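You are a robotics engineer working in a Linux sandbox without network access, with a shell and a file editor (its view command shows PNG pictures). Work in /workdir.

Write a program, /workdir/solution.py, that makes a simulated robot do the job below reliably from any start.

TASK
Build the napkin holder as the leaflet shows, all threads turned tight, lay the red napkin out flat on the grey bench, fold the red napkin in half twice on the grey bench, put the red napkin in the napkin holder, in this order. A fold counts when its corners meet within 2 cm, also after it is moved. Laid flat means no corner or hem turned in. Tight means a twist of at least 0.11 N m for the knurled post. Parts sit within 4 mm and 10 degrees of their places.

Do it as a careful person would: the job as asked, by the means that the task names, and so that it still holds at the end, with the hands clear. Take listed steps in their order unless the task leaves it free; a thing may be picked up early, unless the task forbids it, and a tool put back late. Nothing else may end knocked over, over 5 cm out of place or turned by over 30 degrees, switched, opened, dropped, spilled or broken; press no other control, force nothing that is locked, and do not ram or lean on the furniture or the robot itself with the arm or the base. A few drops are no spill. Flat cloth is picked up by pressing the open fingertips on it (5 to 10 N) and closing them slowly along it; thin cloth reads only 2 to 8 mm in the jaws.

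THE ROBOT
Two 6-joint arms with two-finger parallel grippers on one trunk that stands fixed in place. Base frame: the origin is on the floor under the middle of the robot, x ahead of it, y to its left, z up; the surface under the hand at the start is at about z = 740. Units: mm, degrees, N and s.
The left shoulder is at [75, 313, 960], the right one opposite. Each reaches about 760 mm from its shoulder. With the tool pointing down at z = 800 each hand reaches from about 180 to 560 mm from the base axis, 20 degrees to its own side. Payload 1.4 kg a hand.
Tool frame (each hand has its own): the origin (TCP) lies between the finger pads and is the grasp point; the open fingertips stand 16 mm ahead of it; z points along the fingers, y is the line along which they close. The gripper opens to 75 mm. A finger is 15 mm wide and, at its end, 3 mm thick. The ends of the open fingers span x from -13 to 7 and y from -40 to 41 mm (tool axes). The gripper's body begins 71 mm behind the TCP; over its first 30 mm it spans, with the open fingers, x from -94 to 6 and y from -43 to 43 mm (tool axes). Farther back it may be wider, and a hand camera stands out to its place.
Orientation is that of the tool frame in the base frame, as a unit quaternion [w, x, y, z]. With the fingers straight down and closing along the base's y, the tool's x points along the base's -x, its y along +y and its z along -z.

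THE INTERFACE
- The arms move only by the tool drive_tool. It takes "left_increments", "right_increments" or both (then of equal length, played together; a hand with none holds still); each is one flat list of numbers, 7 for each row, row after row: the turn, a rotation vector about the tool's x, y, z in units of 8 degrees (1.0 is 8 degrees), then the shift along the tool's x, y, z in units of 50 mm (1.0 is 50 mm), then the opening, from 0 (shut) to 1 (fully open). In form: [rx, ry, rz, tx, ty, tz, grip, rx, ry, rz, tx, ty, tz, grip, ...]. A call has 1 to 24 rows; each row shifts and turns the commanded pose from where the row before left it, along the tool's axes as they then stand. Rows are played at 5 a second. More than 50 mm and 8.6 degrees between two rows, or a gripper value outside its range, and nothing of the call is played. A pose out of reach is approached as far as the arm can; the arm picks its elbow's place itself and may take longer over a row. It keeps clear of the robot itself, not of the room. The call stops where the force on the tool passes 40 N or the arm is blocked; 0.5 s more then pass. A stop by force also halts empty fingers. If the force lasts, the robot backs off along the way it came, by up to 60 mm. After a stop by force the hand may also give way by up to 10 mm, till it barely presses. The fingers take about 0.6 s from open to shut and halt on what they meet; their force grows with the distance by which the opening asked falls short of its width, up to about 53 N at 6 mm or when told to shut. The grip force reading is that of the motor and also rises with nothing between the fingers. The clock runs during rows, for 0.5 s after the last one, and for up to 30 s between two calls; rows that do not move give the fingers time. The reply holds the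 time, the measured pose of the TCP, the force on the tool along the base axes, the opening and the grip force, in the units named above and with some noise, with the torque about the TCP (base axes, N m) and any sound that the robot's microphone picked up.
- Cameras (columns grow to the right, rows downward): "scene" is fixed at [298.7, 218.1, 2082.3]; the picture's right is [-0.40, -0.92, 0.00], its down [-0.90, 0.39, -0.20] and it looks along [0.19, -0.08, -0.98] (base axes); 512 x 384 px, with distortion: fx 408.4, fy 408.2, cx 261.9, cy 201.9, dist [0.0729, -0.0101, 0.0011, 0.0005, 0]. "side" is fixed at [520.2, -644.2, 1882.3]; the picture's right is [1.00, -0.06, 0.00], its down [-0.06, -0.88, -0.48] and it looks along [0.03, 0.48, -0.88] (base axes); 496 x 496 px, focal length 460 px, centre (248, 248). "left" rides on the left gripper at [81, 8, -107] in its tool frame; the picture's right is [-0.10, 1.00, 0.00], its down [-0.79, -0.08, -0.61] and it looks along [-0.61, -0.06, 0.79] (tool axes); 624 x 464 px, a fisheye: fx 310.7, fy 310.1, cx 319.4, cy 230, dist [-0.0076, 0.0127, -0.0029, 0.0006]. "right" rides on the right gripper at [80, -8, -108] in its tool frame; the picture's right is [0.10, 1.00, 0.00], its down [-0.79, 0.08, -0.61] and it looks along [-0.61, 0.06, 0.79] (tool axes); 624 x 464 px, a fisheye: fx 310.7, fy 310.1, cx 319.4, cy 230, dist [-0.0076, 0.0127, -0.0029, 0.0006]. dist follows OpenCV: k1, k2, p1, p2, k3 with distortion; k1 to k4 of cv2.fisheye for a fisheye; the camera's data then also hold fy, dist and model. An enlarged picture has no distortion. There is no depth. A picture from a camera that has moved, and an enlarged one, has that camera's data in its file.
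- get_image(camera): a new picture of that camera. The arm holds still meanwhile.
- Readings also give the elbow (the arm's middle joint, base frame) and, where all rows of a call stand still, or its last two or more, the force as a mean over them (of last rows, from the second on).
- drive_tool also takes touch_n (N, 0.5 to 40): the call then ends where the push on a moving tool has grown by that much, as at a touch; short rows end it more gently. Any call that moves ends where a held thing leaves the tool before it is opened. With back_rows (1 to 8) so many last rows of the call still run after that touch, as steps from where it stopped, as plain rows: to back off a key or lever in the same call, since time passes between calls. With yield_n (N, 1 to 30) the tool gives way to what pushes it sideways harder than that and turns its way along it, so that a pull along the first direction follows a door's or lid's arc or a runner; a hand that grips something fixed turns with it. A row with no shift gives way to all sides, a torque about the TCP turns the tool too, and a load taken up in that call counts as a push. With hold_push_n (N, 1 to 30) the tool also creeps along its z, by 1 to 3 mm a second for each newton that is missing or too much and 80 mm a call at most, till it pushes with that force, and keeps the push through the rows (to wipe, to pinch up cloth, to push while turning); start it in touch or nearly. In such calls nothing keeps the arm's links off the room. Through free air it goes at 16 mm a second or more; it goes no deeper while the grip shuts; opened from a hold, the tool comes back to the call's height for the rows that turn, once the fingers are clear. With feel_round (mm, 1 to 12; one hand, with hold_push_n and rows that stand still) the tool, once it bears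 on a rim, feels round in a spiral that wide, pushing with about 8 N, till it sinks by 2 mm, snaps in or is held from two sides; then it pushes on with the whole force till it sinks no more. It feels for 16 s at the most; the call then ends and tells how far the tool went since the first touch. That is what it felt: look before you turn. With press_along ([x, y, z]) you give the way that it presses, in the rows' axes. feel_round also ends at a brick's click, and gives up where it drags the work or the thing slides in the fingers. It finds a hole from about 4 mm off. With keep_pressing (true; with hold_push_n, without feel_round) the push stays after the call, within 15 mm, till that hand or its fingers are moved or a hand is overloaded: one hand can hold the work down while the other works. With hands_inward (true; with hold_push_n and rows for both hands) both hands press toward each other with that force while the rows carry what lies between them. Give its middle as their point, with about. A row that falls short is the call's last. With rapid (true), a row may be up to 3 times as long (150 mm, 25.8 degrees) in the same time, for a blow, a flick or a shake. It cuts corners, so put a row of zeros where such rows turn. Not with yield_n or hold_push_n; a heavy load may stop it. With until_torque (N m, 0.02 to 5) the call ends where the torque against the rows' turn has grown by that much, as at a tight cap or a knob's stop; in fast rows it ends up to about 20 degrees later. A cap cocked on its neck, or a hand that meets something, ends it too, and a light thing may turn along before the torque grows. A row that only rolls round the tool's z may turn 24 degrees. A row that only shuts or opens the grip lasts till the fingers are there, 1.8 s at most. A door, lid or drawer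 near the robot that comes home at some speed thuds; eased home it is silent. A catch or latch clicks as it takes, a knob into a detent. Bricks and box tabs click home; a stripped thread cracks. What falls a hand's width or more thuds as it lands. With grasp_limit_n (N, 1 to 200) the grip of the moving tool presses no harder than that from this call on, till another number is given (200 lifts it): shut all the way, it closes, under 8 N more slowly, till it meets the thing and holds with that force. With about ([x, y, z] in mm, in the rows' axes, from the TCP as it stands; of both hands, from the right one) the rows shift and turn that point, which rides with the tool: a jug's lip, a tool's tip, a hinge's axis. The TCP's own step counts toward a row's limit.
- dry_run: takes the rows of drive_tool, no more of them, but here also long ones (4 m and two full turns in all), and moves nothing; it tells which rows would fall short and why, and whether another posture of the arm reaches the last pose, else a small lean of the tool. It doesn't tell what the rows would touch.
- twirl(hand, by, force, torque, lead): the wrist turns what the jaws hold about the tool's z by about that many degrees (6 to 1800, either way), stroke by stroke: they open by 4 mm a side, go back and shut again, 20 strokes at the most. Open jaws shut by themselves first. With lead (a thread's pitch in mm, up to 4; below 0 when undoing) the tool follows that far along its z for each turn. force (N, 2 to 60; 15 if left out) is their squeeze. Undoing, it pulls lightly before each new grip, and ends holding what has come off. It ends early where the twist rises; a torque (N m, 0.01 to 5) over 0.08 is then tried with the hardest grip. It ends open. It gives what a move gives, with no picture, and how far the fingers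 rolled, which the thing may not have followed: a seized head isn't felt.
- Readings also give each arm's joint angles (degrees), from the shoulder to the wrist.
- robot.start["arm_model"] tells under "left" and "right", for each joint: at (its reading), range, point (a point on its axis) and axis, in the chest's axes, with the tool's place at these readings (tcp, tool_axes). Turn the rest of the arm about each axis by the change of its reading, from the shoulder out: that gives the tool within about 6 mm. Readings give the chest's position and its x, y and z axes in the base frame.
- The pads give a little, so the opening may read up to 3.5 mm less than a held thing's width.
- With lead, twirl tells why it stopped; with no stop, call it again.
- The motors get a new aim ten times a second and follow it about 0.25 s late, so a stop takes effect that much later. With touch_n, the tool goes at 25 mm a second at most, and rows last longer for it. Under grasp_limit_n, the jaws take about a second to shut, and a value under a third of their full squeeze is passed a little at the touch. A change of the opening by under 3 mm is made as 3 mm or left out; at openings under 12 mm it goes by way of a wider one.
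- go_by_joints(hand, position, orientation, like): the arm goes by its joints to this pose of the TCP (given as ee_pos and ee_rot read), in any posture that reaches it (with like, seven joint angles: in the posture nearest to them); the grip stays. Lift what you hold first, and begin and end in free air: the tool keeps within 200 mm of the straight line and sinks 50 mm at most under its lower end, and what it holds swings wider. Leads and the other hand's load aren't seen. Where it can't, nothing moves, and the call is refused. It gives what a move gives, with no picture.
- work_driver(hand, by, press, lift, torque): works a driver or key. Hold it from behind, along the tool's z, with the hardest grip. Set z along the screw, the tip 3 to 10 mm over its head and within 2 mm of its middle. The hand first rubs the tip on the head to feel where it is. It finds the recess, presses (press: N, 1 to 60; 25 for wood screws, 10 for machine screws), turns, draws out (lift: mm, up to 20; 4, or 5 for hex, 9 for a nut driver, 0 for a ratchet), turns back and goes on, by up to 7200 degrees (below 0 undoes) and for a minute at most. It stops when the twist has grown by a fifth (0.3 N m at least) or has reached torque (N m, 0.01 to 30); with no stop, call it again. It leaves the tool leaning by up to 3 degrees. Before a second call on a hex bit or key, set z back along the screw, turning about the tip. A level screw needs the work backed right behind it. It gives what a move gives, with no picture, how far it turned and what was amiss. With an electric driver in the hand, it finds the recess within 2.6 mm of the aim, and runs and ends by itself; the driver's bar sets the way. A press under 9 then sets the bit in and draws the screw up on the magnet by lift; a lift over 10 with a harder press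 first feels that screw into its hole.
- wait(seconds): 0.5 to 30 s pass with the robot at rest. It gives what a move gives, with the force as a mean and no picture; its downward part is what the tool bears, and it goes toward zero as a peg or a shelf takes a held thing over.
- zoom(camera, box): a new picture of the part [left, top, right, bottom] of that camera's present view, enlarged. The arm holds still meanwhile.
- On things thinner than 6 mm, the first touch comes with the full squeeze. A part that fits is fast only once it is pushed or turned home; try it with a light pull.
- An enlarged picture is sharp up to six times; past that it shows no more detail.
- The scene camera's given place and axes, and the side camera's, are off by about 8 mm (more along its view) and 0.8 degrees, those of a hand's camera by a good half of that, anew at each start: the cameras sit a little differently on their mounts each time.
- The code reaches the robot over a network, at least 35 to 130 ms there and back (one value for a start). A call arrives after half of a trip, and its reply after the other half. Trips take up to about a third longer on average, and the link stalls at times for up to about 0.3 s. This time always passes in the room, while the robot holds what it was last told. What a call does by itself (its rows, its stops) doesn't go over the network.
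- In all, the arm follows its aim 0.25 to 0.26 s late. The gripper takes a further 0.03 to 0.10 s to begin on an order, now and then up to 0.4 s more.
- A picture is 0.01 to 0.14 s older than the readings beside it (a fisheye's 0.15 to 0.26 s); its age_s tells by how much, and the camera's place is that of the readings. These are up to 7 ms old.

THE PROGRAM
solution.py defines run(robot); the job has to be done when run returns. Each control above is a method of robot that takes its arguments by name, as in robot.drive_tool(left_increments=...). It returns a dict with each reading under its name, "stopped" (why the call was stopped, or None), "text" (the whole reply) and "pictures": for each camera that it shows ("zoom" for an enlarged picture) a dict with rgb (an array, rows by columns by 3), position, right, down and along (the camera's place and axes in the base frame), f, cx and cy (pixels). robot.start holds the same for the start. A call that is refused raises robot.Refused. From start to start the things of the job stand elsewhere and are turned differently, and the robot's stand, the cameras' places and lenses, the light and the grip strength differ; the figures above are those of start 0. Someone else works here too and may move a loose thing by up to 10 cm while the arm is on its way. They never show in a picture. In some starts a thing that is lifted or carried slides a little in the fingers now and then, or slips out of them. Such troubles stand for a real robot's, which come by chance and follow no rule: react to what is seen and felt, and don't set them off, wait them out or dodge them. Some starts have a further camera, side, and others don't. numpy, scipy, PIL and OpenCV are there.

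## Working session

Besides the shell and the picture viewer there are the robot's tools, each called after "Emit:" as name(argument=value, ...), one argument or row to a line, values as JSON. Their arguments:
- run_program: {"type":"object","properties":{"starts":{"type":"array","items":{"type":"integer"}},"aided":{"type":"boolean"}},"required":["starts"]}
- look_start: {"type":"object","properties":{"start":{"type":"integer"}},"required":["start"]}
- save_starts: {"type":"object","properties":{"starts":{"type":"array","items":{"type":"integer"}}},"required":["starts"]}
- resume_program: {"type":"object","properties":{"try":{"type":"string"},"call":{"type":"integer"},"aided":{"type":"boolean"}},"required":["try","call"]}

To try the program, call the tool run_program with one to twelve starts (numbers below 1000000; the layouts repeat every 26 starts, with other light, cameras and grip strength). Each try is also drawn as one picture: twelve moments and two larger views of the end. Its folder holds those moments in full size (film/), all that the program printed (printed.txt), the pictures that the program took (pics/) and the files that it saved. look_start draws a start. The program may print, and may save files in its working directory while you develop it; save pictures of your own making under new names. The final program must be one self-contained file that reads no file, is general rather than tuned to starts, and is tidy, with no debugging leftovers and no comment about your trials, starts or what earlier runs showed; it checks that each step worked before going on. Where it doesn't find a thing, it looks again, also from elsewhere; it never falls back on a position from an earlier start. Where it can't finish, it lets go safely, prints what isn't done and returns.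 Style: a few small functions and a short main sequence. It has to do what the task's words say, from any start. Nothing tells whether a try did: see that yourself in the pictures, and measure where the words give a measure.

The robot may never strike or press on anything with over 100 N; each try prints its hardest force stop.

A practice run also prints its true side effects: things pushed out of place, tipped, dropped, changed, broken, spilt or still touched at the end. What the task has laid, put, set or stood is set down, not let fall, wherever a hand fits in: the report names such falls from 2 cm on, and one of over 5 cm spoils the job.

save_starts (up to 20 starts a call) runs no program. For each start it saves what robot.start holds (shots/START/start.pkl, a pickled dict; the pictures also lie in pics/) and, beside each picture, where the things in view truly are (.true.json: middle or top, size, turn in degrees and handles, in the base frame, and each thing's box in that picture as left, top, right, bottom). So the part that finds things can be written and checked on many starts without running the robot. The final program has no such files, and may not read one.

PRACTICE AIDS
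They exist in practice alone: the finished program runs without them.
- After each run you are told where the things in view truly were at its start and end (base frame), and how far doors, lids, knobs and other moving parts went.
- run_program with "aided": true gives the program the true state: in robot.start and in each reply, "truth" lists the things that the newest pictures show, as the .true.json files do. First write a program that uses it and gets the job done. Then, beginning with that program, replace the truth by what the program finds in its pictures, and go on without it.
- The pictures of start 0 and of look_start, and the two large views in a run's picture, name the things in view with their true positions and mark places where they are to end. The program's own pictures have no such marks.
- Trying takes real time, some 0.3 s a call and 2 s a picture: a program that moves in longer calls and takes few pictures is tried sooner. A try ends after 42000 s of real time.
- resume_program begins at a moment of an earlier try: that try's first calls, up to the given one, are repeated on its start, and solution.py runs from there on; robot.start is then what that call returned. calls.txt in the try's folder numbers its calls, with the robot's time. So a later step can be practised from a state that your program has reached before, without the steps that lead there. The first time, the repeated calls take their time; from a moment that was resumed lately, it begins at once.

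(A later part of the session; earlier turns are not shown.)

```bash
cd /workdir && PYTHONPATH=dev python3 - <<'E'
from sub import sub
sub('h_handling.py','''FOLD_PULL =''','''ROUGH_PULL = [(1.0, 1.12, 0), (1.0, 1.0, 0), (0.66, 0.86, -8), (0.34, 0.6, -16), (0.1, 0.27, -20), (-0.02, 0.1, -20), (-0.05, 0.04, -20)]
FOLD_PULL =''')
sub('h_handling.py','''Pinch = collections.namedtuple("Pinch", "place closing cost exact")''','''Pinch = collections.namedtuple("Pinch", "place closing cost exact skew", defaults=(0.0, True, 0.0))  # skew: of the cloth there, to the ridge''')
sub('h_handling.py','''    def tools(self, hand, sign, grip, span):
        tools, leans = within_reach(hand, self.stops[1:] @ shift(y=sign * span / 2) @ grip)
        return''','''    def tools(self, hand, sign, pinch, grip, span):
        righting = swivel(Z, -pinch.skew * np.clip(np.arange(len(self.stops) - 1) / 2, 0, 1))
        tools, leans = within_reach(hand, self.stops[1:] @ shift(y=sign * span / 2) @ righting @ grip)
        return''')
sub('h_handling.py','self.tools(hand, sign, grip, span) for span','self.tools(hand, sign, pinch, grip, span) for span')
sub('h_handling.py','''moved(self.tools(hand, sign, grip, self.width)[0][first:last], self.shifts[hand]) for hand, (sign, _, grip) in self.grips.items()}''','''moved(self.tools(hand, *grip, self.width)[0][first:last], self.shifts[hand]) for hand, grip in self.grips.items()}''')
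sub('h_handling.py','''        if self.pull is HEM_PULL:''','''        if self.pull is not FOLD_PULL:''')
s=open('src/i_napkin.py').read()
a=s.index('def tip_pinches'); b=s.index('def flat_corners')
s=s[:a]+'''def tip_pinches(cloth, tip, inward, neat):
    """The ways to pinch at a tip of the outline, for a ridge that has the cloth on its inward side."""
    pinches = []
    if tip.true > 0.4:
        hem, side = sorted(tip.ways, key=lambda way: way @ inward)
        skew = wrap(heading(side) - heading(inward))
        pinches += [Pinch(tip.place + SIDE_INSET * hem + HEM_INSET * side, turn(Z, by)[:2, :2] @ side, abs(by) / 2, True, skew) for by in (0, 12, -12)]
    spots = tip.place + box(range(-50, 51, 3), range(-50, 51, 3), (0,))[:, :2]
    for by in () if neat else (0, 30, -30, 60, -60):
        closing = turn(Z, by)[:2, :2] @ inward
        depth = np.minimum(*(cloth.read(cloth.depth, spots + s * PINCH_OPENING / 2 * closing) for s in (1, -1)))
        misses = norm(spots - tip.place) + 50 * np.maximum(0, 10 - depth)
        pinches.append(Pinch(spots[misses.argmin()], closing, abs(by) / 8 + misses.min() / 4, False))
    return sorted(pinches, key=lambda pinch: pinch.cost)


def holds(room, cloth):
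    """Pairs of tips by which to lift the napkin, with their promise: true corners, a hem between them, and a wide span."""
    for a, b in itertools.combinations(cloth.tips, 2):
        span, along = norm(b.place - a.place), unit(b.place - a.place)
        inward = square_to(along) * np.sign((cloth.centre - a.place) @ square_to(along))
        beyond = ((a.place - cloth.outline) @ inward).max()
        hem = max(tip.true * (max(tip.ways @ way) > 0.97) for tip, way in ((a, along), (b, -along))) * (beyond < 20)
        if 150 < span < NAPKIN + 25:
            yield 100 * (a.true + b.true) + 70 * hem + 0.4 * span - 0.7 * beyond - 0.3 * (a.angle + b.angle) + 10 * room.whims(()), a, b, inward


def plan_spread(room, cloth, may_finish):
    """The most promising lift. Held by two true corners, the napkin is pulled toward the robot and should come to lie flat.
    Else it is pulled away, which leaves the corners that hung lowest near at hand."""
    yaw, depth = heading(room.bench[:, 0]), NAPKIN - HEM_INSET - PINCH_OPENING / 2
    toward = free_places(room, (NAPKIN, NAPKIN), yaw, (410, 20))[0] @ shift(NAPKIN / 2 - depth)
    away = free_places(room, (NAPKIN + 30, NAPKIN), yaw + 180, (400, 20))[0] @ shift(-NAPKIN / 2)
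    best = (-np.inf, None)
    for promise, a, b, inward in sorted(holds(room, cloth), key=lambda hold: -hold[0])[:40]:
        for neat in (True, False)[not (may_finish and min(a.true, b.true) > 0.4 and inward[0] > 0):]:
            if promise + 100 * neat - 15 > best[0]:
                pinches = [tip_pinches(cloth, tip, inward, neat) for tip in (a, b)]
                way = (inward, toward, depth, HEM_PULL) if neat else (-inward * np.sign(inward[0]), away, depth, ROUGH_PULL)
                drape = Drape(room, pinches, *way, NAPKIN - 2 * SIDE_INSET).plan()
                print("   hold", a.place.round(), b.place.round(), round(a.true, 1), round(b.true, 1), round(promise), round(heading(inward)), neat, drape.cost)
                best = max(best, (promise + 100 * neat - drape.cost, drape), key=lambda choice: choice[0])
    for tip in sorted(cloth.tips, key=lambda tip: tip.angle - 100 * tip.true + 10 * room.whims(())):
        for hand in room.rig.hands if best[1] is None else ():
            drape = Drape(room, [tip_pinches(cloth, tip, unit(cloth.centre - tip.place), False)], -X[:2], away, depth, ROUGH_PULL).plan(hand)
            best = max(best, (-drape.cost, drape), key=lambda choice: choice[0])
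    require(best[1], "no part of the napkin is within reach")
    return best[1]


'''+s[b:]
open('src/i_napkin.py','w').write(s)
E
sed -i 's/plan_spread(room,c)/plan_spread(room,c,True)/; s/d.tools(h,g\[0\],g\[2\],d.span)/d.tools(h,*g,d.span)/' dev/spreadplan.py
sed -i 's/{h: d.tools(h, s, g, d.span)\[0\] for h, (s, _, g) in d.grips.items()}/{h: d.tools(h, *g, d.span)[0] for h, g in d.grips.items()}/' tests/cloth_common.py
sed -i "s/('018_start2','s1',2))/('018_start2','s1',2),('030_start2','s3',2))/" dev/spreadplan.py
python3 build.py && cd dev && python3 spreadplan.py 2>&1 | cut -c1-200 | grep -v "hold.*inf"
```

```text
   hold [482.  73.] [496. 242.] 0.0 0.0 -62 175 False 41.34827129189337
012_start0 r0 1.1 41.34827129189337 [654.  80. 742.] [('left', array([491., 222.]), [10, 24, 32]), ('right', array([477.,  95.]), [30, 36, 51])]
   hold [509.  64.] [336. 236.] 0.0 0.9 90 45 False 30.330341501242252
012_start2 r0 0.6 30.330341501242252 [654. 100. 742.] [('left', array([361., 222.]), [0, 20, 25]), ('right', array([492.,  77.]), [30, 30, 49])]
   hold [500.  84.] [238. 148.] 0.0 1.0 119 -104 False 53.02161362306593
012_start9 r0 1.0 53.02161362306593 [584.  20. 742.] [('left', array([254., 116.]), [10, 26, 23]), ('right', array([468.,  70.]), [20, 25, 39])]
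   hold [463. -11.] [397. 223.] 0.0 0.9 84 16 False 27.342514421272202
012_start13 r0 0.6 27.342514421272202 [674.  80. 742.] [('left', array([415., 200.]), [0, 23, 32]), ('right', array([482.,   8.]), [20, 28, 43])]
   hold [ 500. -113.] [568. 168.] 0.0 0.0 32 166 False 97.89696309650648
   hold [ 471. -118.] [568. 168.] 0.0 0.0 29 161 False 93.3857715701722
   hold [326.  -9.] [ 471. -118.] 0.2 0.0 21 53 False 44.77148071453884
   hold [ 471. -118.] [288. 152.] 0.0 0.0 18 34 False 41.430644438834506
   hold [326.  -9.] [376. 270.] 0.2 0.0 18 -10 False 33.39189316838147
   hold [326.  -9.] [ 500. -113.] 0.2 0.0 17 59 False 43.58592009874699
   hold [326.  -9.] [288. 152.] 0.2 0.0 15 13 False 43.17067932174585
   hold [ 500. -113.] [288. 152.] 0.0 0.0 15 39 False 40.516490204811035
   hold [ 471. -118.] [344. 248.] 0.0 0.0 14 19 False 40.30067824939077
   hold [ 471. -118.] [309. 195.] 0.0 0.0 14 27 False 38.262099513095976
   hold [326.  -9.] [344. 248.] 0.2 0.0 12 -4 False 34.88984261838175
   hold [ 500. -113.] [309. 195.] 0.0 0.0 8 32 False 37.1255956949268
   hold [294.  95.] [ 471. -118.] 0.0 0.0 5 40 False 49.49861533549175
   hold [294.  95.] [ 500. -113.] 0.0 0.0 5 45 False 42.177379963377966
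   hold [326.  -9.] [309. 195.] 0.2 0.0 3 5 False 34.83279345583523
012_start13 r1 3.9 33.39189316838147 [674.  80. 742.] [('left', array([374., 232.]), [0, 23, 32]), ('right', array([351.,   7.]), [20, 28, 41])]
   hold [642. -58.] [622. 256.] 0.9 0.0 214 -176 False 38.547235434394366
019_start2 s3 0.5 38.547235434394366 [654. 100. 742.] [('left', array([596., 257.]), [10, 23, 26]), ('right', array([613., -39.]), [40, 40, 52])]
   hold [358. -30.] [254. 252.] 0.0 0.5 140 20 False 26.587077706494583
018_start2 s1 0.7 26.587077706494583 [654. 100. 742.] [('left', array([279., 257.]), [0, 20, 25]), ('right', array([374.,  -5.]), [0, 22, 34])]
   hold [611. -76.] [612. 296.] 1.0 0.9 344 180 False 16.033772359598217
   hold [239. -77.] [241. 303.] 0.9 0.9 335 0 True 7.5
030_start2 s3 0.3 7.5 [321. 100. 742.] [('left', array([268., 292.]), [0, 50, 0]), ('right', array([265., -66.]), [0, 64, 0])]
[[239.26 -77.22]
 [610.91 -76.02]
 [611.62 295.96]
 [241.31 302.61]]
```

```bash
cd /workdir && cat > dev/side.py <<'E'
from built import *
def why(d,hand,sign,n=1):
    out=[]; room=d.room
    for pinch in d.pinches[sign][:n]:
      for yaw in (90,-90):
        for lean in (0,10,-10,20,-20,30,-30,40,-40):
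            tool=flat_pose(*pinch.place,heading(pinch.closing),CLOTH_Z)@turn(X,lean)@turn(Z,yaw)@DOWN@pose(-FINGERTIPS)
            s=hand.slack(tool)
            if s>2.5:
                grip=inv(d.start@shift(y=sign*d.span/2))@tool; t,l=d.tools(hand,sign,pinch,grip,d.widest)
                S=hand.slack(t); C=room.clearance(hand,moved(t,8*Z),38,other=False)
                out.append(f'{yaw}/{lean}: s{S.min():.0f}@{S.argmin()} c{C.min():.0f}@{C.argmin()} L{l.max():.0f}')
    print('   ',hand.name,out)
E
cd dev && cat > t2.py <<'E'
from side import *
from vc import *
room=built(0); room.heap=[]; c=cl('012_start0','r0')
away=free_places(room,(398,368),180,(400,20))[0]@shift(-184)
for p,a,b,inward in sorted(holds(room,c),key=lambda h:-h[0])[:5]:
    d=Drape(room,[tip_pinches(c,t,inward,False) for t in (a,b)],-inward*np.sign(inward[0]),away,323,ROUGH_PULL,346).plan()
    print(a.place.round(),b.place.round(),round(p),round(heading(inward)),d.cost)
    for h in room.rig.hands: print(len(d.ways(h,-h.side)),end=' '); why(d,h,-h.side)
E
python3 t2.py | cut -c1-250
```

```text
[561. 214.] [354. 286.] 75 -109 inf
5     left ['90/0: s6@6 c10@0 L38', '90/10: s6@11 c10@0 L30', '90/-10: s5@6 c10@0 L45', '90/20: s6@3 c7@1 L30', '90/-20: s5@4 c8@0 L55', '90/30: s5@6 c-21@1 L32', '90/-30: s6@11 c6@12 L68', '90/40: s5@6 c-41@1 L38']
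0     right []
[573. 181.] [354. 286.] 75 -116 inf
5     left ['90/0: s6@6 c10@0 L35', '90/10: s6@5 c10@0 L30', '90/-10: s5@3 c10@0 L42', '90/20: s5@3 c8@0 L30', '90/-20: s5@7 c8@0 L52', '90/30: s5@12 c-14@1 L35', '90/-30: s5@7 c7@12 L65', '90/40: s5@6 c-31@1 L40']
0     right []
[482.  73.] [354. 286.] 52 31 inf
5     left ['90/0: s6@12 c10@0 L32', '90/10: s5@4 c10@0 L35', '90/-10: s5@4 c10@0 L32', '90/20: s-5@1 c-16@1 L72', '90/-20: s5@7 c8@0 L35', '90/30: s-82@1 c-78@1 L95', '90/-30: s5@12 c5@0 L38', '90/40: s-93@1 c-60@1 L100', '90/-40: s6@5 c-10@0 L45', 
0     right []
[547. 101.] [354. 286.] 39 -134 inf
5     left ['90/0: s5@11 c10@0 L35', '90/10: s5@5 c10@0 L30', '90/-10: s6@11 c10@0 L40', '90/20: s5@3 c8@0 L32', '90/-20: s5@3 c8@0 L48', '90/30: s5@4 c-3@1 L35', '90/-30: s5@6 c5@12 L60', '90/40: s-2@1 c-25@1 L70']
0     right []
[482.  73.] [321. 224.] -2 47 inf
5     left ['-90/0: s6@4 c10@0 L35', '-90/10: s5@6 c10@0 L42', '-90/-10: s6@11 c10@0 L30', '-90/20: s6@6 c8@0 L50', '-90/-20: s6@4 c8@0 L30', '-90/30: s5@12 c7@12 L60', '-90/-30: s5@7 c7@0 L32', '-90/40: s4@0 c-8@12 L75', '-90/-40: s5@5 c-4@1 L38']
0     right []
```

```bash
cd /workdir && PYTHONPATH=dev python3 - <<'E'
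from sub import sub
sub('i_napkin.py','(0, 30, -30, 60, -60):','(0, 30, -30, 60, -60, 90):')
s=open('tests/cloth_common.py').read()
s=s.replace("""    extra = loose_blocks(room); base = room.fixtures
    room.loose = extra
""","""    room.clutter += loose_blocks(room)
""").replace("""_obst = Room.obstacles
Room.obstacles = lambda s, without=(): _obst(s, without) + getattr(s, 'loose', [])
""","")
open('tests/cloth_common.py','w').write(s)
E
cat > tests/spread1.py <<'E'
def watch_hang(d):
    if start_no() in (2, 9):
        rig = d.room.rig; watch_hang.n = getattr(watch_hang, 'n', 0) + 1; keep(rig.picture('side'), f'h{watch_hang.n}')
@guard
def run(robot):
    room = unbuilt(robot); story = []; neat = False
    for k in range(6):
        c = look(room, f'r{k}'); story.append(f'{c.open}')
        if flat_corners(c) is not None: story.append('FLAT'); break
        if k == 5: break
        try:
            d = plan_spread(room, c, not neat or c.share > 0.9); mark(c, d); neat = d.pull is HEM_PULL
            story.append(('N' if neat else 'r') + str(len(d.grips))); d.play(c)
        except Mishap as e:
            print(e); story.append(f'[{str(e)[:22]}]'); room.mishaps += 1
    say(' '.join(story))
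E
python3 build.py tests/cloth_common.py tests/spread1.py && cd dev && python3 spreadplan.py 2>&1 | cut -c1-200 | grep -v "hold" | head -4
```

```text
012_start0 r0 0.5 40.19486248503372 [654.  80. 742.] [('left', array([370., 261.]), [0, 23, 27]), ('right', array([477.,  98.]), [30, 37, 52])]
012_start2 r0 0.6 30.330341501242252 [654. 100. 742.] [('left', array([361., 222.]), [0, 20, 25]), ('right', array([492.,  77.]), [30, 30, 49])]
012_start9 r0 1.0 53.02161362306593 [584.  20. 742.] [('left', array([254., 116.]), [10, 26, 23]), ('right', array([468.,  70.]), [20, 25, 39])]
012_start13 r0 0.6 27.342514421272202 [674.  80. 742.] [('left', array([415., 200.]), [0, 23, 32]), ('right', array([482.,   8.]), [20, 28, 43])]
```

Emit:
run_program(
  starts=[0,2,3,5,6,9,19,24],
  aided=true,
)

```text
start 0: the program ran to its end; ended at 272 s after 142 calls; force stops 0; side effects: none; picture: runs/059_start0/film.png
truly, at the start (base frame, mm): napkin holder middle [537.0, -248.0, 752.0], turned -5.0 degrees; name plate middle [352.0, 384.0, 769.0], turned -74.0 degrees; wire rail middle [519.0, 466.0, 778.0], turned -74.0 degrees; knurled post middle [588.0, 343.0, 751.0], turned -77.0 degrees; wire rail middle [538.0, 399.0, 778.0], turned -74.0 degrees; knurled post middle [347.0, 472.0, 757.0], turned 119.0 degrees; red napkin middle [464.0, 161.0, 760.0], its own corners [[499.0, 186.0, 740.0], [564.0, 106.0, 744.0], [428.0, 88.0, 741.0], [367.0, 278.0, 741.0]], 23% lying open; grey bench top [648.0, 80.0, 740.0], turned -90.0 degrees; napkin holder top [537.0, -248.0, 752.0], turned -5.0 degrees; rail board middle [476.0, 418.0, 755.0], turned -74.0 degrees
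truly, at the end (base frame, mm): napkin holder middle [537.0, -248.0, 752.0], turned -5.0 degrees; name plate middle [352.0, 384.0, 769.0], turned -74.0 degrees; wire rail middle [519.0, 466.0, 778.0], turned -74.0 degrees; knurled post middle [588.0, 343.0, 751.0], turned -77.0 degrees; wire rail middle [538.0, 399.0, 778.0], turned -74.0 degrees; knurled post middle [347.0, 472.0, 757.0], turned 119.0 degrees; red napkin middle [441.0, 108.0, 742.0], its own corners [[620.0, 297.0, 741.0], [618.0, -60.0, 749.0], [260.0, -79.0, 742.0], [260.0, 290.0, 741.0]], 96% lying open; grey bench top [648.0, 80.0, 740.0], turned -90.0 degrees; napkin holder top [537.0, -248.0, 752.0], turned -5.0 degrees; rail board middle [476.0, 418.0, 755.0], turned -74.0 degrees
0.23 r2 0.5 r2 0.69 r1 0.35 r2 0.85 N2 0.96 FLAT

start 2: the program ran to its end; ended at 225 s after 125 calls; force stops 0; side effects: none; picture: runs/059_start2/film.png
truly, at the start (base frame, mm): napkin holder middle [501.0, -301.0, 752.0], turned -152.0 degrees; name plate middle [334.0, 392.0, 769.0], turned -69.0 degrees; wire rail middle [491.0, 491.0, 778.0], turned -69.0 degrees; knurled post middle [388.0, 492.0, 757.0], turned -115.0 degrees; wire rail middle [517.0, 426.0, 778.0], turned -69.0 degrees; knurled post middle [673.0, 387.0, 751.0], turned 4.0 degrees; red napkin middle [492.0, 147.0, 760.0], its own corners [[519.0, 202.0, 741.0], [597.0, 111.0, 741.0], [521.0, 47.0, 741.0], [347.0, 227.0, 741.0]], 24% lying open; grey bench top [648.0, 80.0, 740.0], turned -90.0 degrees; napkin holder top [501.0, -301.0, 752.0], turned -152.0 degrees; rail board middle [453.0, 439.0, 755.0], turned -69.0 degrees
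truly, at the end (base frame, mm): napkin holder middle [501.0, -301.0, 752.0], turned -152.0 degrees; name plate middle [334.0, 392.0, 769.0], turned -69.0 degrees; wire rail middle [491.0, 491.0, 778.0], turned -69.0 degrees; knurled post middle [388.0, 492.0, 757.0], turned -115.0 degrees; wire rail middle [517.0, 426.0, 778.0], turned -69.0 degrees; knurled post middle [673.0, 387.0, 751.0], turned 4.0 degrees; red napkin middle [439.0, 121.0, 742.0], its own corners [[329.0, 280.0, 741.0], [281.0, -81.0, 741.0], [650.0, -33.0, 741.0], [576.0, 337.0, 741.0]], 88% lying open; grey bench top [648.0, 80.0, 740.0], turned -90.0 degrees; napkin holder top [501.0, -301.0, 752.0], turned -152.0 degrees; rail board middle [453.0, 439.0, 755.0], turned -69.0 degrees
0.24 r2 0.8 N2 [a pinch did not take] 0.82 r2 [a pinch did not take] 0.82 N2 0.91 N2 0.88

start 3: the program ran to its end; ended at 107 s after 64 calls; force stops 0; side effects: none; picture: runs/059_start3/film.png
truly, at the start (base frame, mm): napkin holder middle [508.0, -368.0, 752.0], turned 42.0 degrees; name plate middle [340.0, 391.0, 769.0], turned -103.0 degrees; wire rail middle [527.0, 383.0, 778.0], turned -103.0 degrees; knurled post middle [647.0, 407.0, 751.0], turned 43.0 degrees; wire rail middle [510.0, 315.0, 778.0], turned -103.0 degrees; knurled post middle [386.0, 378.0, 760.0], turned -58.0 degrees; red napkin middle [506.0, -6.0, 759.0], its own corners [[539.0, 16.0, 741.0], [593.0, -76.0, 742.0], [491.0, -103.0, 741.0], [377.0, 105.0, 741.0]], 24% lying open; grey bench top [648.0, -20.0, 740.0], turned -90.0 degrees; napkin holder top [508.0, -368.0, 752.0], turned 42.0 degrees; rail board middle [465.0, 361.0, 755.0], turned -103.0 degrees
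truly, at the end (base frame, mm): napkin holder middle [508.0, -368.0, 752.0], turned 42.0 degrees; name plate middle [340.0, 391.0, 769.0], turned -103.0 degrees; wire rail middle [527.0, 383.0, 778.0], turned -103.0 degrees; knurled post middle [647.0, 407.0, 751.0], turned 43.0 degrees; wire rail middle [510.0, 315.0, 778.0], turned -103.0 degrees; knurled post middle [386.0, 378.0, 760.0], turned -58.0 degrees; red napkin middle [461.0, 41.0, 741.0], its own corners [[295.0, 233.0, 741.0], [273.0, -140.0, 741.0], [646.0, -151.0, 741.0], [645.0, 222.0, 749.0]], 98% lying open; grey bench top [648.0, -20.0, 740.0], turned -90.0 degrees; napkin holder top [508.0, -368.0, 752.0], turned 42.0 degrees; rail board middle [465.0, 361.0, 755.0], turned -103.0 degrees
0.24 r2 0.84 N2 0.98 FLAT

start 5: the program ran to its end; ended at 176 s after 97 calls; force stops 0; side effects: none; picture: runs/059_start5/film.png
truly, at the start (base frame, mm): napkin holder middle [574.0, -336.0, 752.0], turned 9.0 degrees; name plate middle [350.0, 416.0, 769.0], turned -91.0 degrees; wire rail middle [534.0, 447.0, 778.0], turned -91.0 degrees; knurled post middle [640.0, 336.0, 757.0], turned -41.0 degrees; wire rail middle [533.0, 377.0, 778.0], turned -91.0 degrees; knurled post middle [488.0, 532.0, 751.0], turned -94.0 degrees; red napkin middle [533.0, 66.0, 758.0], its own corners [[567.0, 91.0, 741.0], [633.0, 8.0, 751.0], [538.0, -43.0, 741.0], [408.0, 171.0, 741.0]], 26% lying open; grey bench top [698.0, 30.0, 740.0], turned -90.0 degrees; napkin holder top [574.0, -336.0, 752.0], turned 9.0 degrees; rail board middle [478.0, 413.0, 755.0], turned -91.0 degrees
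truly, at the end (base frame, mm): napkin holder middle [574.0, -336.0, 752.0], turned 9.0 degrees; name plate middle [350.0, 416.0, 769.0], turned -91.0 degrees; wire rail middle [534.0, 447.0, 778.0], turned -91.0 degrees; knurled post middle [640.0, 336.0, 757.0], turned -41.0 degrees; wire rail middle [533.0, 377.0, 778.0], turned -91.0 degrees; knurled post middle [488.0, 532.0, 751.0], turned -94.0 degrees; red napkin middle [497.0, 40.0, 741.0], its own corners [[320.0, 222.0, 751.0], [314.0, -142.0, 743.0], [681.0, -143.0, 741.0], [679.0, 229.0, 741.0]], 96% lying open; grey bench top [698.0, 30.0, 740.0], turned -90.0 degrees; napkin holder top [574.0, -336.0, 752.0], turned 9.0 degrees; rail board middle [478.0, 413.0, 755.0], turned -91.0 degrees
0.26 r2 0.85 N2 [a pinch did not take] 0.88 N2 [a pinch did not take] 0.87 N2 0.96 FLAT

start 6: the program ran to its end; ended at 250 s after 125 calls; force stops 0; side effects: none; picture: runs/059_start6/film.png
truly, at the start (base frame, mm): napkin holder middle [403.0, -390.0, 752.0], turned -173.0 degrees; name plate middle [292.0, 275.0, 769.0], turned -68.0 degrees; wire rail middle [449.0, 375.0, 778.0], turned -68.0 degrees; knurled post middle [372.0, 245.0, 760.0], turned -41.0 degrees; wire rail middle [475.0, 310.0, 778.0], turned -68.0 degrees; knurled post middle [231.0, 359.0, 751.0], turned 111.0 degrees; red napkin middle [383.0, 43.0, 759.0], its own corners [[432.0, 77.0, 740.0], [462.0, -41.0, 752.0], [358.0, -62.0, 741.0], [289.0, 183.0, 741.0]], 24% lying open; grey bench top [548.0, -70.0, 740.0], turned -90.0 degrees; napkin holder top [403.0, -390.0, 752.0], turned -173.0 degrees; rail board middle [411.0, 322.0, 755.0], turned -68.0 degrees
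truly, at the end (base frame, mm): napkin holder middle [403.0, -390.0, 752.0], turned -173.0 degrees; name plate middle [292.0, 275.0, 769.0], turned -68.0 degrees; wire rail middle [449.0, 375.0, 778.0], turned -68.0 degrees; knurled post middle [372.0, 245.0, 760.0], turned -41.0 degrees; wire rail middle [475.0, 310.0, 778.0], turned -68.0 degrees; knurled post middle [231.0, 359.0, 751.0], turned 111.0 degrees; red napkin middle [506.0, 7.0, 745.0], its own corners [[312.0, -144.0, 741.0], [596.0, -142.0, 742.0], [591.0, 127.0, 741.0], [432.0, 151.0, 741.0]], 63% lying open; grey bench top [548.0, -70.0, 740.0], turned -90.0 degrees; napkin holder top [403.0, -390.0, 752.0], turned -173.0 degrees; rail board middle [411.0, 322.0, 755.0], turned -68.0 degrees
0.24 r2 0.27 r2 [a pinch did not take] 0.29 r2 0.52 r2 0.65 r2 [a pinch did not take] 0.63

start 9: the program ran to its end; ended at 233 s after 130 calls; force stops 0; side effects: none; picture: runs/059_start9/film.png
truly, at the start (base frame, mm): napkin holder middle [418.0, -387.0, 752.0], turned 17.0 degrees; name plate middle [310.0, 366.0, 769.0], turned -106.0 degrees; wire rail middle [496.0, 350.0, 778.0], turned -106.0 degrees; knurled post middle [395.0, 349.0, 760.0], turned 24.0 degrees; wire rail middle [477.0, 283.0, 778.0], turned -106.0 degrees; knurled post middle [515.0, 385.0, 758.0], turned 97.0 degrees; red napkin middle [368.0, 50.0, 757.0], its own corners [[406.0, 94.0, 740.0], [479.0, 15.0, 749.0], [350.0, -19.0, 741.0], [227.0, 154.0, 742.0]], 30% lying open; grey bench top [548.0, -20.0, 740.0], turned -90.0 degrees; napkin holder top [418.0, -387.0, 752.0], turned 17.0 degrees; rail board middle [433.0, 331.0, 755.0], turned -106.0 degrees
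truly, at the end (base frame, mm): napkin holder middle [418.0, -387.0, 752.0], turned 17.0 degrees; name plate middle [310.0, 366.0, 769.0], turned -106.0 degrees; wire rail middle [496.0, 350.0, 778.0], turned -106.0 degrees; knurled post middle [395.0, 349.0, 760.0], turned 24.0 degrees; wire rail middle [477.0, 283.0, 778.0], turned -106.0 degrees; knurled post middle [515.0, 385.0, 758.0], turned 97.0 degrees; red napkin middle [469.0, -6.0, 744.0], its own corners [[317.0, -62.0, 741.0], [582.0, -132.0, 758.0], [572.0, 177.0, 751.0], [305.0, 138.0, 741.0]], 70% lying open; grey bench top [548.0, -20.0, 740.0], turned -90.0 degrees; napkin holder top [418.0, -387.0, 752.0], turned 17.0 degrees; rail board middle [433.0, 331.0, 755.0], turned -106.0 degrees
0.3 r2 0.74 r2 0.33 r2 0.58 r2 [a pinch did not take] 0.58 r2 0.7

start 19: the program ran to its end; ended at 222 s after 121 calls; force stops 0; side effects: none; picture: runs/059_start19/film.png
truly, at the start (base frame, mm): napkin holder middle [399.0, -265.0, 752.0], turned 2.0 degrees; name plate middle [217.0, 411.0, 769.0], turned -84.0 degrees; wire rail middle [395.0, 465.0, 778.0], turned -84.0 degrees; knurled post middle [298.0, 352.0, 760.0], turned -40.0 degrees; wire rail middle [403.0, 395.0, 778.0], turned -84.0 degrees; knurled post middle [180.0, 363.0, 751.0], turned 176.0 degrees; red napkin middle [383.0, 66.0, 758.0], its own corners [[417.0, 91.0, 741.0], [483.0, 8.0, 751.0], [388.0, -43.0, 741.0], [258.0, 171.0, 741.0]], 26% lying open; grey bench top [548.0, 30.0, 740.0], turned -90.0 degrees; napkin holder top [399.0, -265.0, 752.0], turned 2.0 degrees; rail board middle [344.0, 424.0, 755.0], turned -84.0 degrees
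truly, at the end (base frame, mm): napkin holder middle [399.0, -265.0, 752.0], turned 2.0 degrees; name plate middle [217.0, 411.0, 769.0], turned -84.0 degrees; wire rail middle [395.0, 465.0, 778.0], turned -84.0 degrees; knurled post middle [298.0, 352.0, 760.0], turned -40.0 degrees; wire rail middle [403.0, 395.0, 778.0], turned -84.0 degrees; knurled post middle [180.0, 363.0, 751.0], turned 176.0 degrees; red napkin middle [383.0, 107.0, 742.0], its own corners [[540.0, 306.0, 743.0], [577.0, -55.0, 741.0], [214.0, -89.0, 741.0], [221.0, 277.0, 741.0]], 91% lying open; grey bench top [548.0, 30.0, 740.0], turned -90.0 degrees; napkin holder top [399.0, -265.0, 752.0], turned 2.0 degrees; rail board middle [344.0, 424.0, 755.0], turned -84.0 degrees
0.26 r2 0.86 N2 [a pinch did not take] 0.87 r2 0.85 N2 0.91 r2 [a pinch did not take] 0.91

start 24: the program ran to its end; ended at 248 s after 144 calls; force stops 0; side effects: none; picture: runs/059_start24/film.png
truly, at the start (base frame, mm): napkin holder middle [486.0, -257.0, 752.0], turned -97.0 degrees; name plate middle [358.0, 464.0, 769.0], turned -79.0 degrees; wire rail middle [531.0, 533.0, 778.0], turned -79.0 degrees; knurled post middle [359.0, 379.0, 757.0], turned -148.0 degrees; wire rail middle [544.0, 464.0, 778.0], turned -79.0 degrees; knurled post middle [506.0, 401.0, 755.0], turned 0.0 degrees; red napkin middle [453.0, 189.0, 762.0], its own corners [[496.0, 220.0, 740.0], [535.0, 120.0, 741.0], [419.0, 118.0, 746.0], [359.0, 324.0, 741.0]], 22% lying open; grey bench top [648.0, 80.0, 740.0], turned -90.0 degrees; napkin holder top [486.0, -257.0, 752.0], turned -97.0 degrees; rail board middle [483.0, 488.0, 755.0], turned -79.0 degrees
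truly, at the end (base frame, mm): napkin holder middle [486.0, -257.0, 752.0], turned -97.0 degrees; name plate middle [358.0, 464.0, 769.0], turned -79.0 degrees; wire rail middle [531.0, 533.0, 778.0], turned -79.0 degrees; knurled post middle [359.0, 379.0, 757.0], turned -148.0 degrees; wire rail middle [544.0, 464.0, 778.0], turned -79.0 degrees; knurled post middle [506.0, 401.0, 755.0], turned 0.0 degrees; red napkin middle [578.0, 144.0, 742.0], its own corners [[422.0, 350.0, 744.0], [430.0, 5.0, 741.0], [681.0, -56.0, 741.0], [687.0, 301.0, 742.0]], 87% lying open; grey bench top [648.0, 80.0, 740.0], turned -90.0 degrees; napkin holder top [486.0, -257.0, 752.0], turned -97.0 degrees; rail board middle [483.0, 488.0, 755.0], turned -79.0 degrees
0.22 r2 0.83 N2 0.92 r2 0.83 N2 0.92 r2 0.87
```

```bash
cd /workdir && a=""; for s in 0 2 5 19; do a="$a 059_start$s r0@ r1@ r2@ r3@ r4@ r5@"; done; cat > dev/rows.sh <<'E'
#!/bin/bash
# rows.sh RUN size "starts" names... : one row per start
python3 - "$@" <<'PY'
import sys,os; sys.path.insert(0,'/workdir/dev')
from vc import *
run,size,starts,names=sys.argv[1],int(sys.argv[2]),sys.argv[3].split(),sys.argv[4:]
rows=[]
for s in starts:
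    row=[]
    for n in names:
        r=f'{run}_start{s}'; tile=np.zeros((size,size,3),np.uint8)
        if os.path.exists(f'/workdir/runs/{r}/{n.rstrip("@")}.png'):
            if n.endswith('@'):
                c=cl(r,n[:-1]); im=drawcloth(c,c.tc,1,28); n+=' %.2f'%c.open
            else: im=np.array(Image.open(f'/workdir/runs/{r}/{n}.png').convert('RGB'))
            k=size/max(*im.shape[:2],430*('@' in n)); im=cv2.resize(im,None,fx=k,fy=k,interpolation=cv2.INTER_AREA)[:size,:size]; tile[:im.shape[0],:im.shape[1]]=im
            cv2.putText(tile,f'{s} {n}',(2,size-5),0,.45,(255,255,0),1)
        row.append(tile)
    rows.append(np.hstack(row))
save('/workdir/a.png',np.vstack(rows))
PY
E
bash dev/rows.sh 059 320 "0 2 5 19" r0@ r1@ r2@ r3@ r4@ r5@; for s in 2 5 19; do grep -v "hold\|checkpoint" runs/059_start$s/log.txt | cut -c1-190; done | grep -v "^   down\|^   pull None" | head -90
```

```text
r0 open 0.24 share 0.25: sim 8 real 8 call 8
   plan 29 [('left', [358.0, 217.0], 82, [0, 20, 25]), ('right', [486.0, 67.0], -106, [30, 30, 49])] [654. 110. 742.]
   seen left [-3  2] 0.90523076 0.77471923828125
   pinched [2.3, 1.8]
   lift None [2.3, 1.8]
   stretch 211 335 [ 0.  2.  1.  3.  2.  2.  1.  6. 12.] 2.3 1.8
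r1 open 0.8 share 0.85: sim 67 real 270 call 41
   plan 8 [('left', [384.0, 265.0], -90, [0, 50, 0]), ('right', [427.0, -86.0], -80, [0, 64, 0])] [321. 110. 742.]
   seen left [-4  1] 0.9929063 0.75042724609375
   seen right [0 1] 0.98710084 0.78570556640625
   [53 stopped] stopped in row 4 (left hand): the held thing left the tool; the commanded pose is now the measured one
a pinch did not take
r2 open 0.82 share 0.86: sim 98 real 355 call 59
   plan 14 [('left', [372.0, 265.0], -89, [0, 20, 20]), ('right', [419.0, -91.0], -82, [20, 28, 35])] [654. 110. 742.]
   seen left [-4  2] 0.9955433 0.7607421875
   seen right [0 4] 0.9548103 0.82757568359375
a pinch did not take
r3 open 0.82 share 0.86: sim 132 real 467 call 76
   plan 8 [('left', [359.0, 263.0], -88, [0, 50, 0]), ('right', [420.0, -83.0], -83, [0, 66, 0])] [321. 110. 742.]
   seen left [-3  1] 0.99299973 0.7596435546875
   seen right [1 1] 0.9801917 0.7825927734375
   pinched [1.8, 1.8]
   lift None [1.8, 1.8]
r4 open 0.91 share 0.96: sim 179 real 665 call 101
   plan 8 [('left', [335.0, 286.0], -93, [0, 50, 0]), ('right', [288.0, -62.0], -95, [0, 66, 0])] [321. 110. 742.]
   seen left [-3  2] 0.89345235 0.77166748046875
   seen right [1 3] 0.95571315 0.78900146484375
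   pinched [1.8, 1.8]
   lift None [1.8, 1.8]
r5 open 0.88 share 0.93: sim 225 real 871 call 125
0.24 r2 0.8 N2 [a pinch did not take] 0.82 r2 [a pinch did not take] 0.82 N2 0.91 N2 0.88
r0 open 0.26 share 0.27: sim 7 real 7 call 8
   plan 47 [('left', [425.0, 156.0], 70, [10, 25, 39]), ('right', [527.0, -8.0], -180, [20, 32, 57])] [694.  40. 742.]
   seen left [-3 -2] 0.90217423 0.82305908203125
   pinched [1.8, 2.0]
   lift None [1.8, 2.0]
   stretch 206 324 [ 3.  3.  2.  2.  1.  3.  3. 11.] 1.8 2.0
r1 open 0.85 share 0.89: sim 62 real 226 call 39
   plan 10 [('left', [429.0, 211.0], -93, [0, 60, 0]), ('right', [425.0, -143.0], 92, [0, 65, 0])] [371.  40. 742.]
   seen left [-3 -1] 0.99463344 0.785400390625
   seen right [-3 -4] 0.9908108 0.77899169921875
a pinch did not take
r2 open 0.88 share 0.91: sim 95 real 348 call 56
   plan 10 [('left', [422.0, 209.0], -93, [0, 60, 0]), ('right', [418.0, -144.0], 85, [0, 65, 0])] [371.  40. 742.]
   seen left [-3 -1] 0.9950108 0.78118896484375
   seen right [-3 -3] 0.9748456 0.776611328125
a pinch did not take
r3 open 0.87 share 0.91: sim 129 real 456 call 73
   plan 10 [('left', [412.0, 208.0], -92, [0, 60, 0]), ('right', [406.0, -146.0], 84, [0, 65, 0])] [371.  40. 742.]
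   seen left [-3 -1] 0.99515766 0.7764892578125
   seen right [-4 -4] 0.9742613 0.78173828125
   pinched [1.2, 2.0]
   lift None [1.2, 2.0]
r4 open 0.96 share 1.02: sim 176 real 644 call 97
0.26 r2 0.85 N2 [a pinch did not take] 0.88 N2 [a pinch did not take] 0.87 N2 0.96 FLAT
r0 open 0.26 share 0.27: sim 8 real 7 call 8
   plan 24 [('left', [276.0, 163.0], 70, [10, 28, 21]), ('right', [396.0, -9.0], -60, [10, 27, 26])] [574. 100. 742.]
   seen left [3 0] 0.9012458 0.81939697265625
   pinched [2.2, 2.2]
   lift None [2.2, 2.2]
   stretch 205 346 [2. 3. 4. 2. 4. 4. 3. 3. 5.] 2.2 2.2
r1 open 0.86 share 0.89: sim 65 real 255 call 41
   plan 5 [('left', [302.0, 259.0], -89, [0, 40, 0]), ('right', [322.0, -91.0], -83, [0, 54, 0])] [251. 110. 742.]
   seen left [ 1 -1] 0.9919022 0.775634765625
   seen right [-1  0] 0.98361987 0.768310546875
   [51 stopped] stopped in row 3 (left hand): the held thing left the tool; the commanded pose is now the measured one
a pinch did not take
r2 open 0.87 share 0.90: sim 93 real 318 call 58
   plan 12 [('left', [297.0, 259.0], -84, [0, 30, 20]), ('right', [305.0, -89.0], -87, [0, 25, 20])] [574. 100. 742.]
   seen left [3 0] 0.9895883 0.77734375
   seen right [-1  1] 0.9860445 0.7645263671875
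   pinched [2.2, 2.2]
   lift None [2.2, 2.2]
r3 open 0.85 share 0.89: sim 141 real 508 call 83
   plan 5 [('left', [315.0, 256.0], -86, [0, 40, 0]), ('right', [318.0, -95.0], -85, [0, 54, 0])] [251. 110. 742.]
   seen left [3 0] 0.9858606 0.76666259765625
   seen right [-1 -1] 0.9802296 0.77593994140625
   pinched [2.2, 1.9]
   lift None [2.2, 1.9]
r4 open 0.91 share 0.94: sim 190 real 719 call 105
   plan 26 [('left', [512.0, 308.0], -81, [0, 30, 20]), ('right', [534.0, -38.0], -116, [20, 25, 34])] [574. 100. 742.]
   seen left [ 2 -2] 0.9884821 0.76922607421875
a pinch did not take
r5 open 0.91 share 0.95: sim 222 real 789 call 121
0.26 r2 0.86 N2 [a pinch did not take] 0.87 r2 0.85 N2 0.91 r2 [a pinch did not take] 0.91
```

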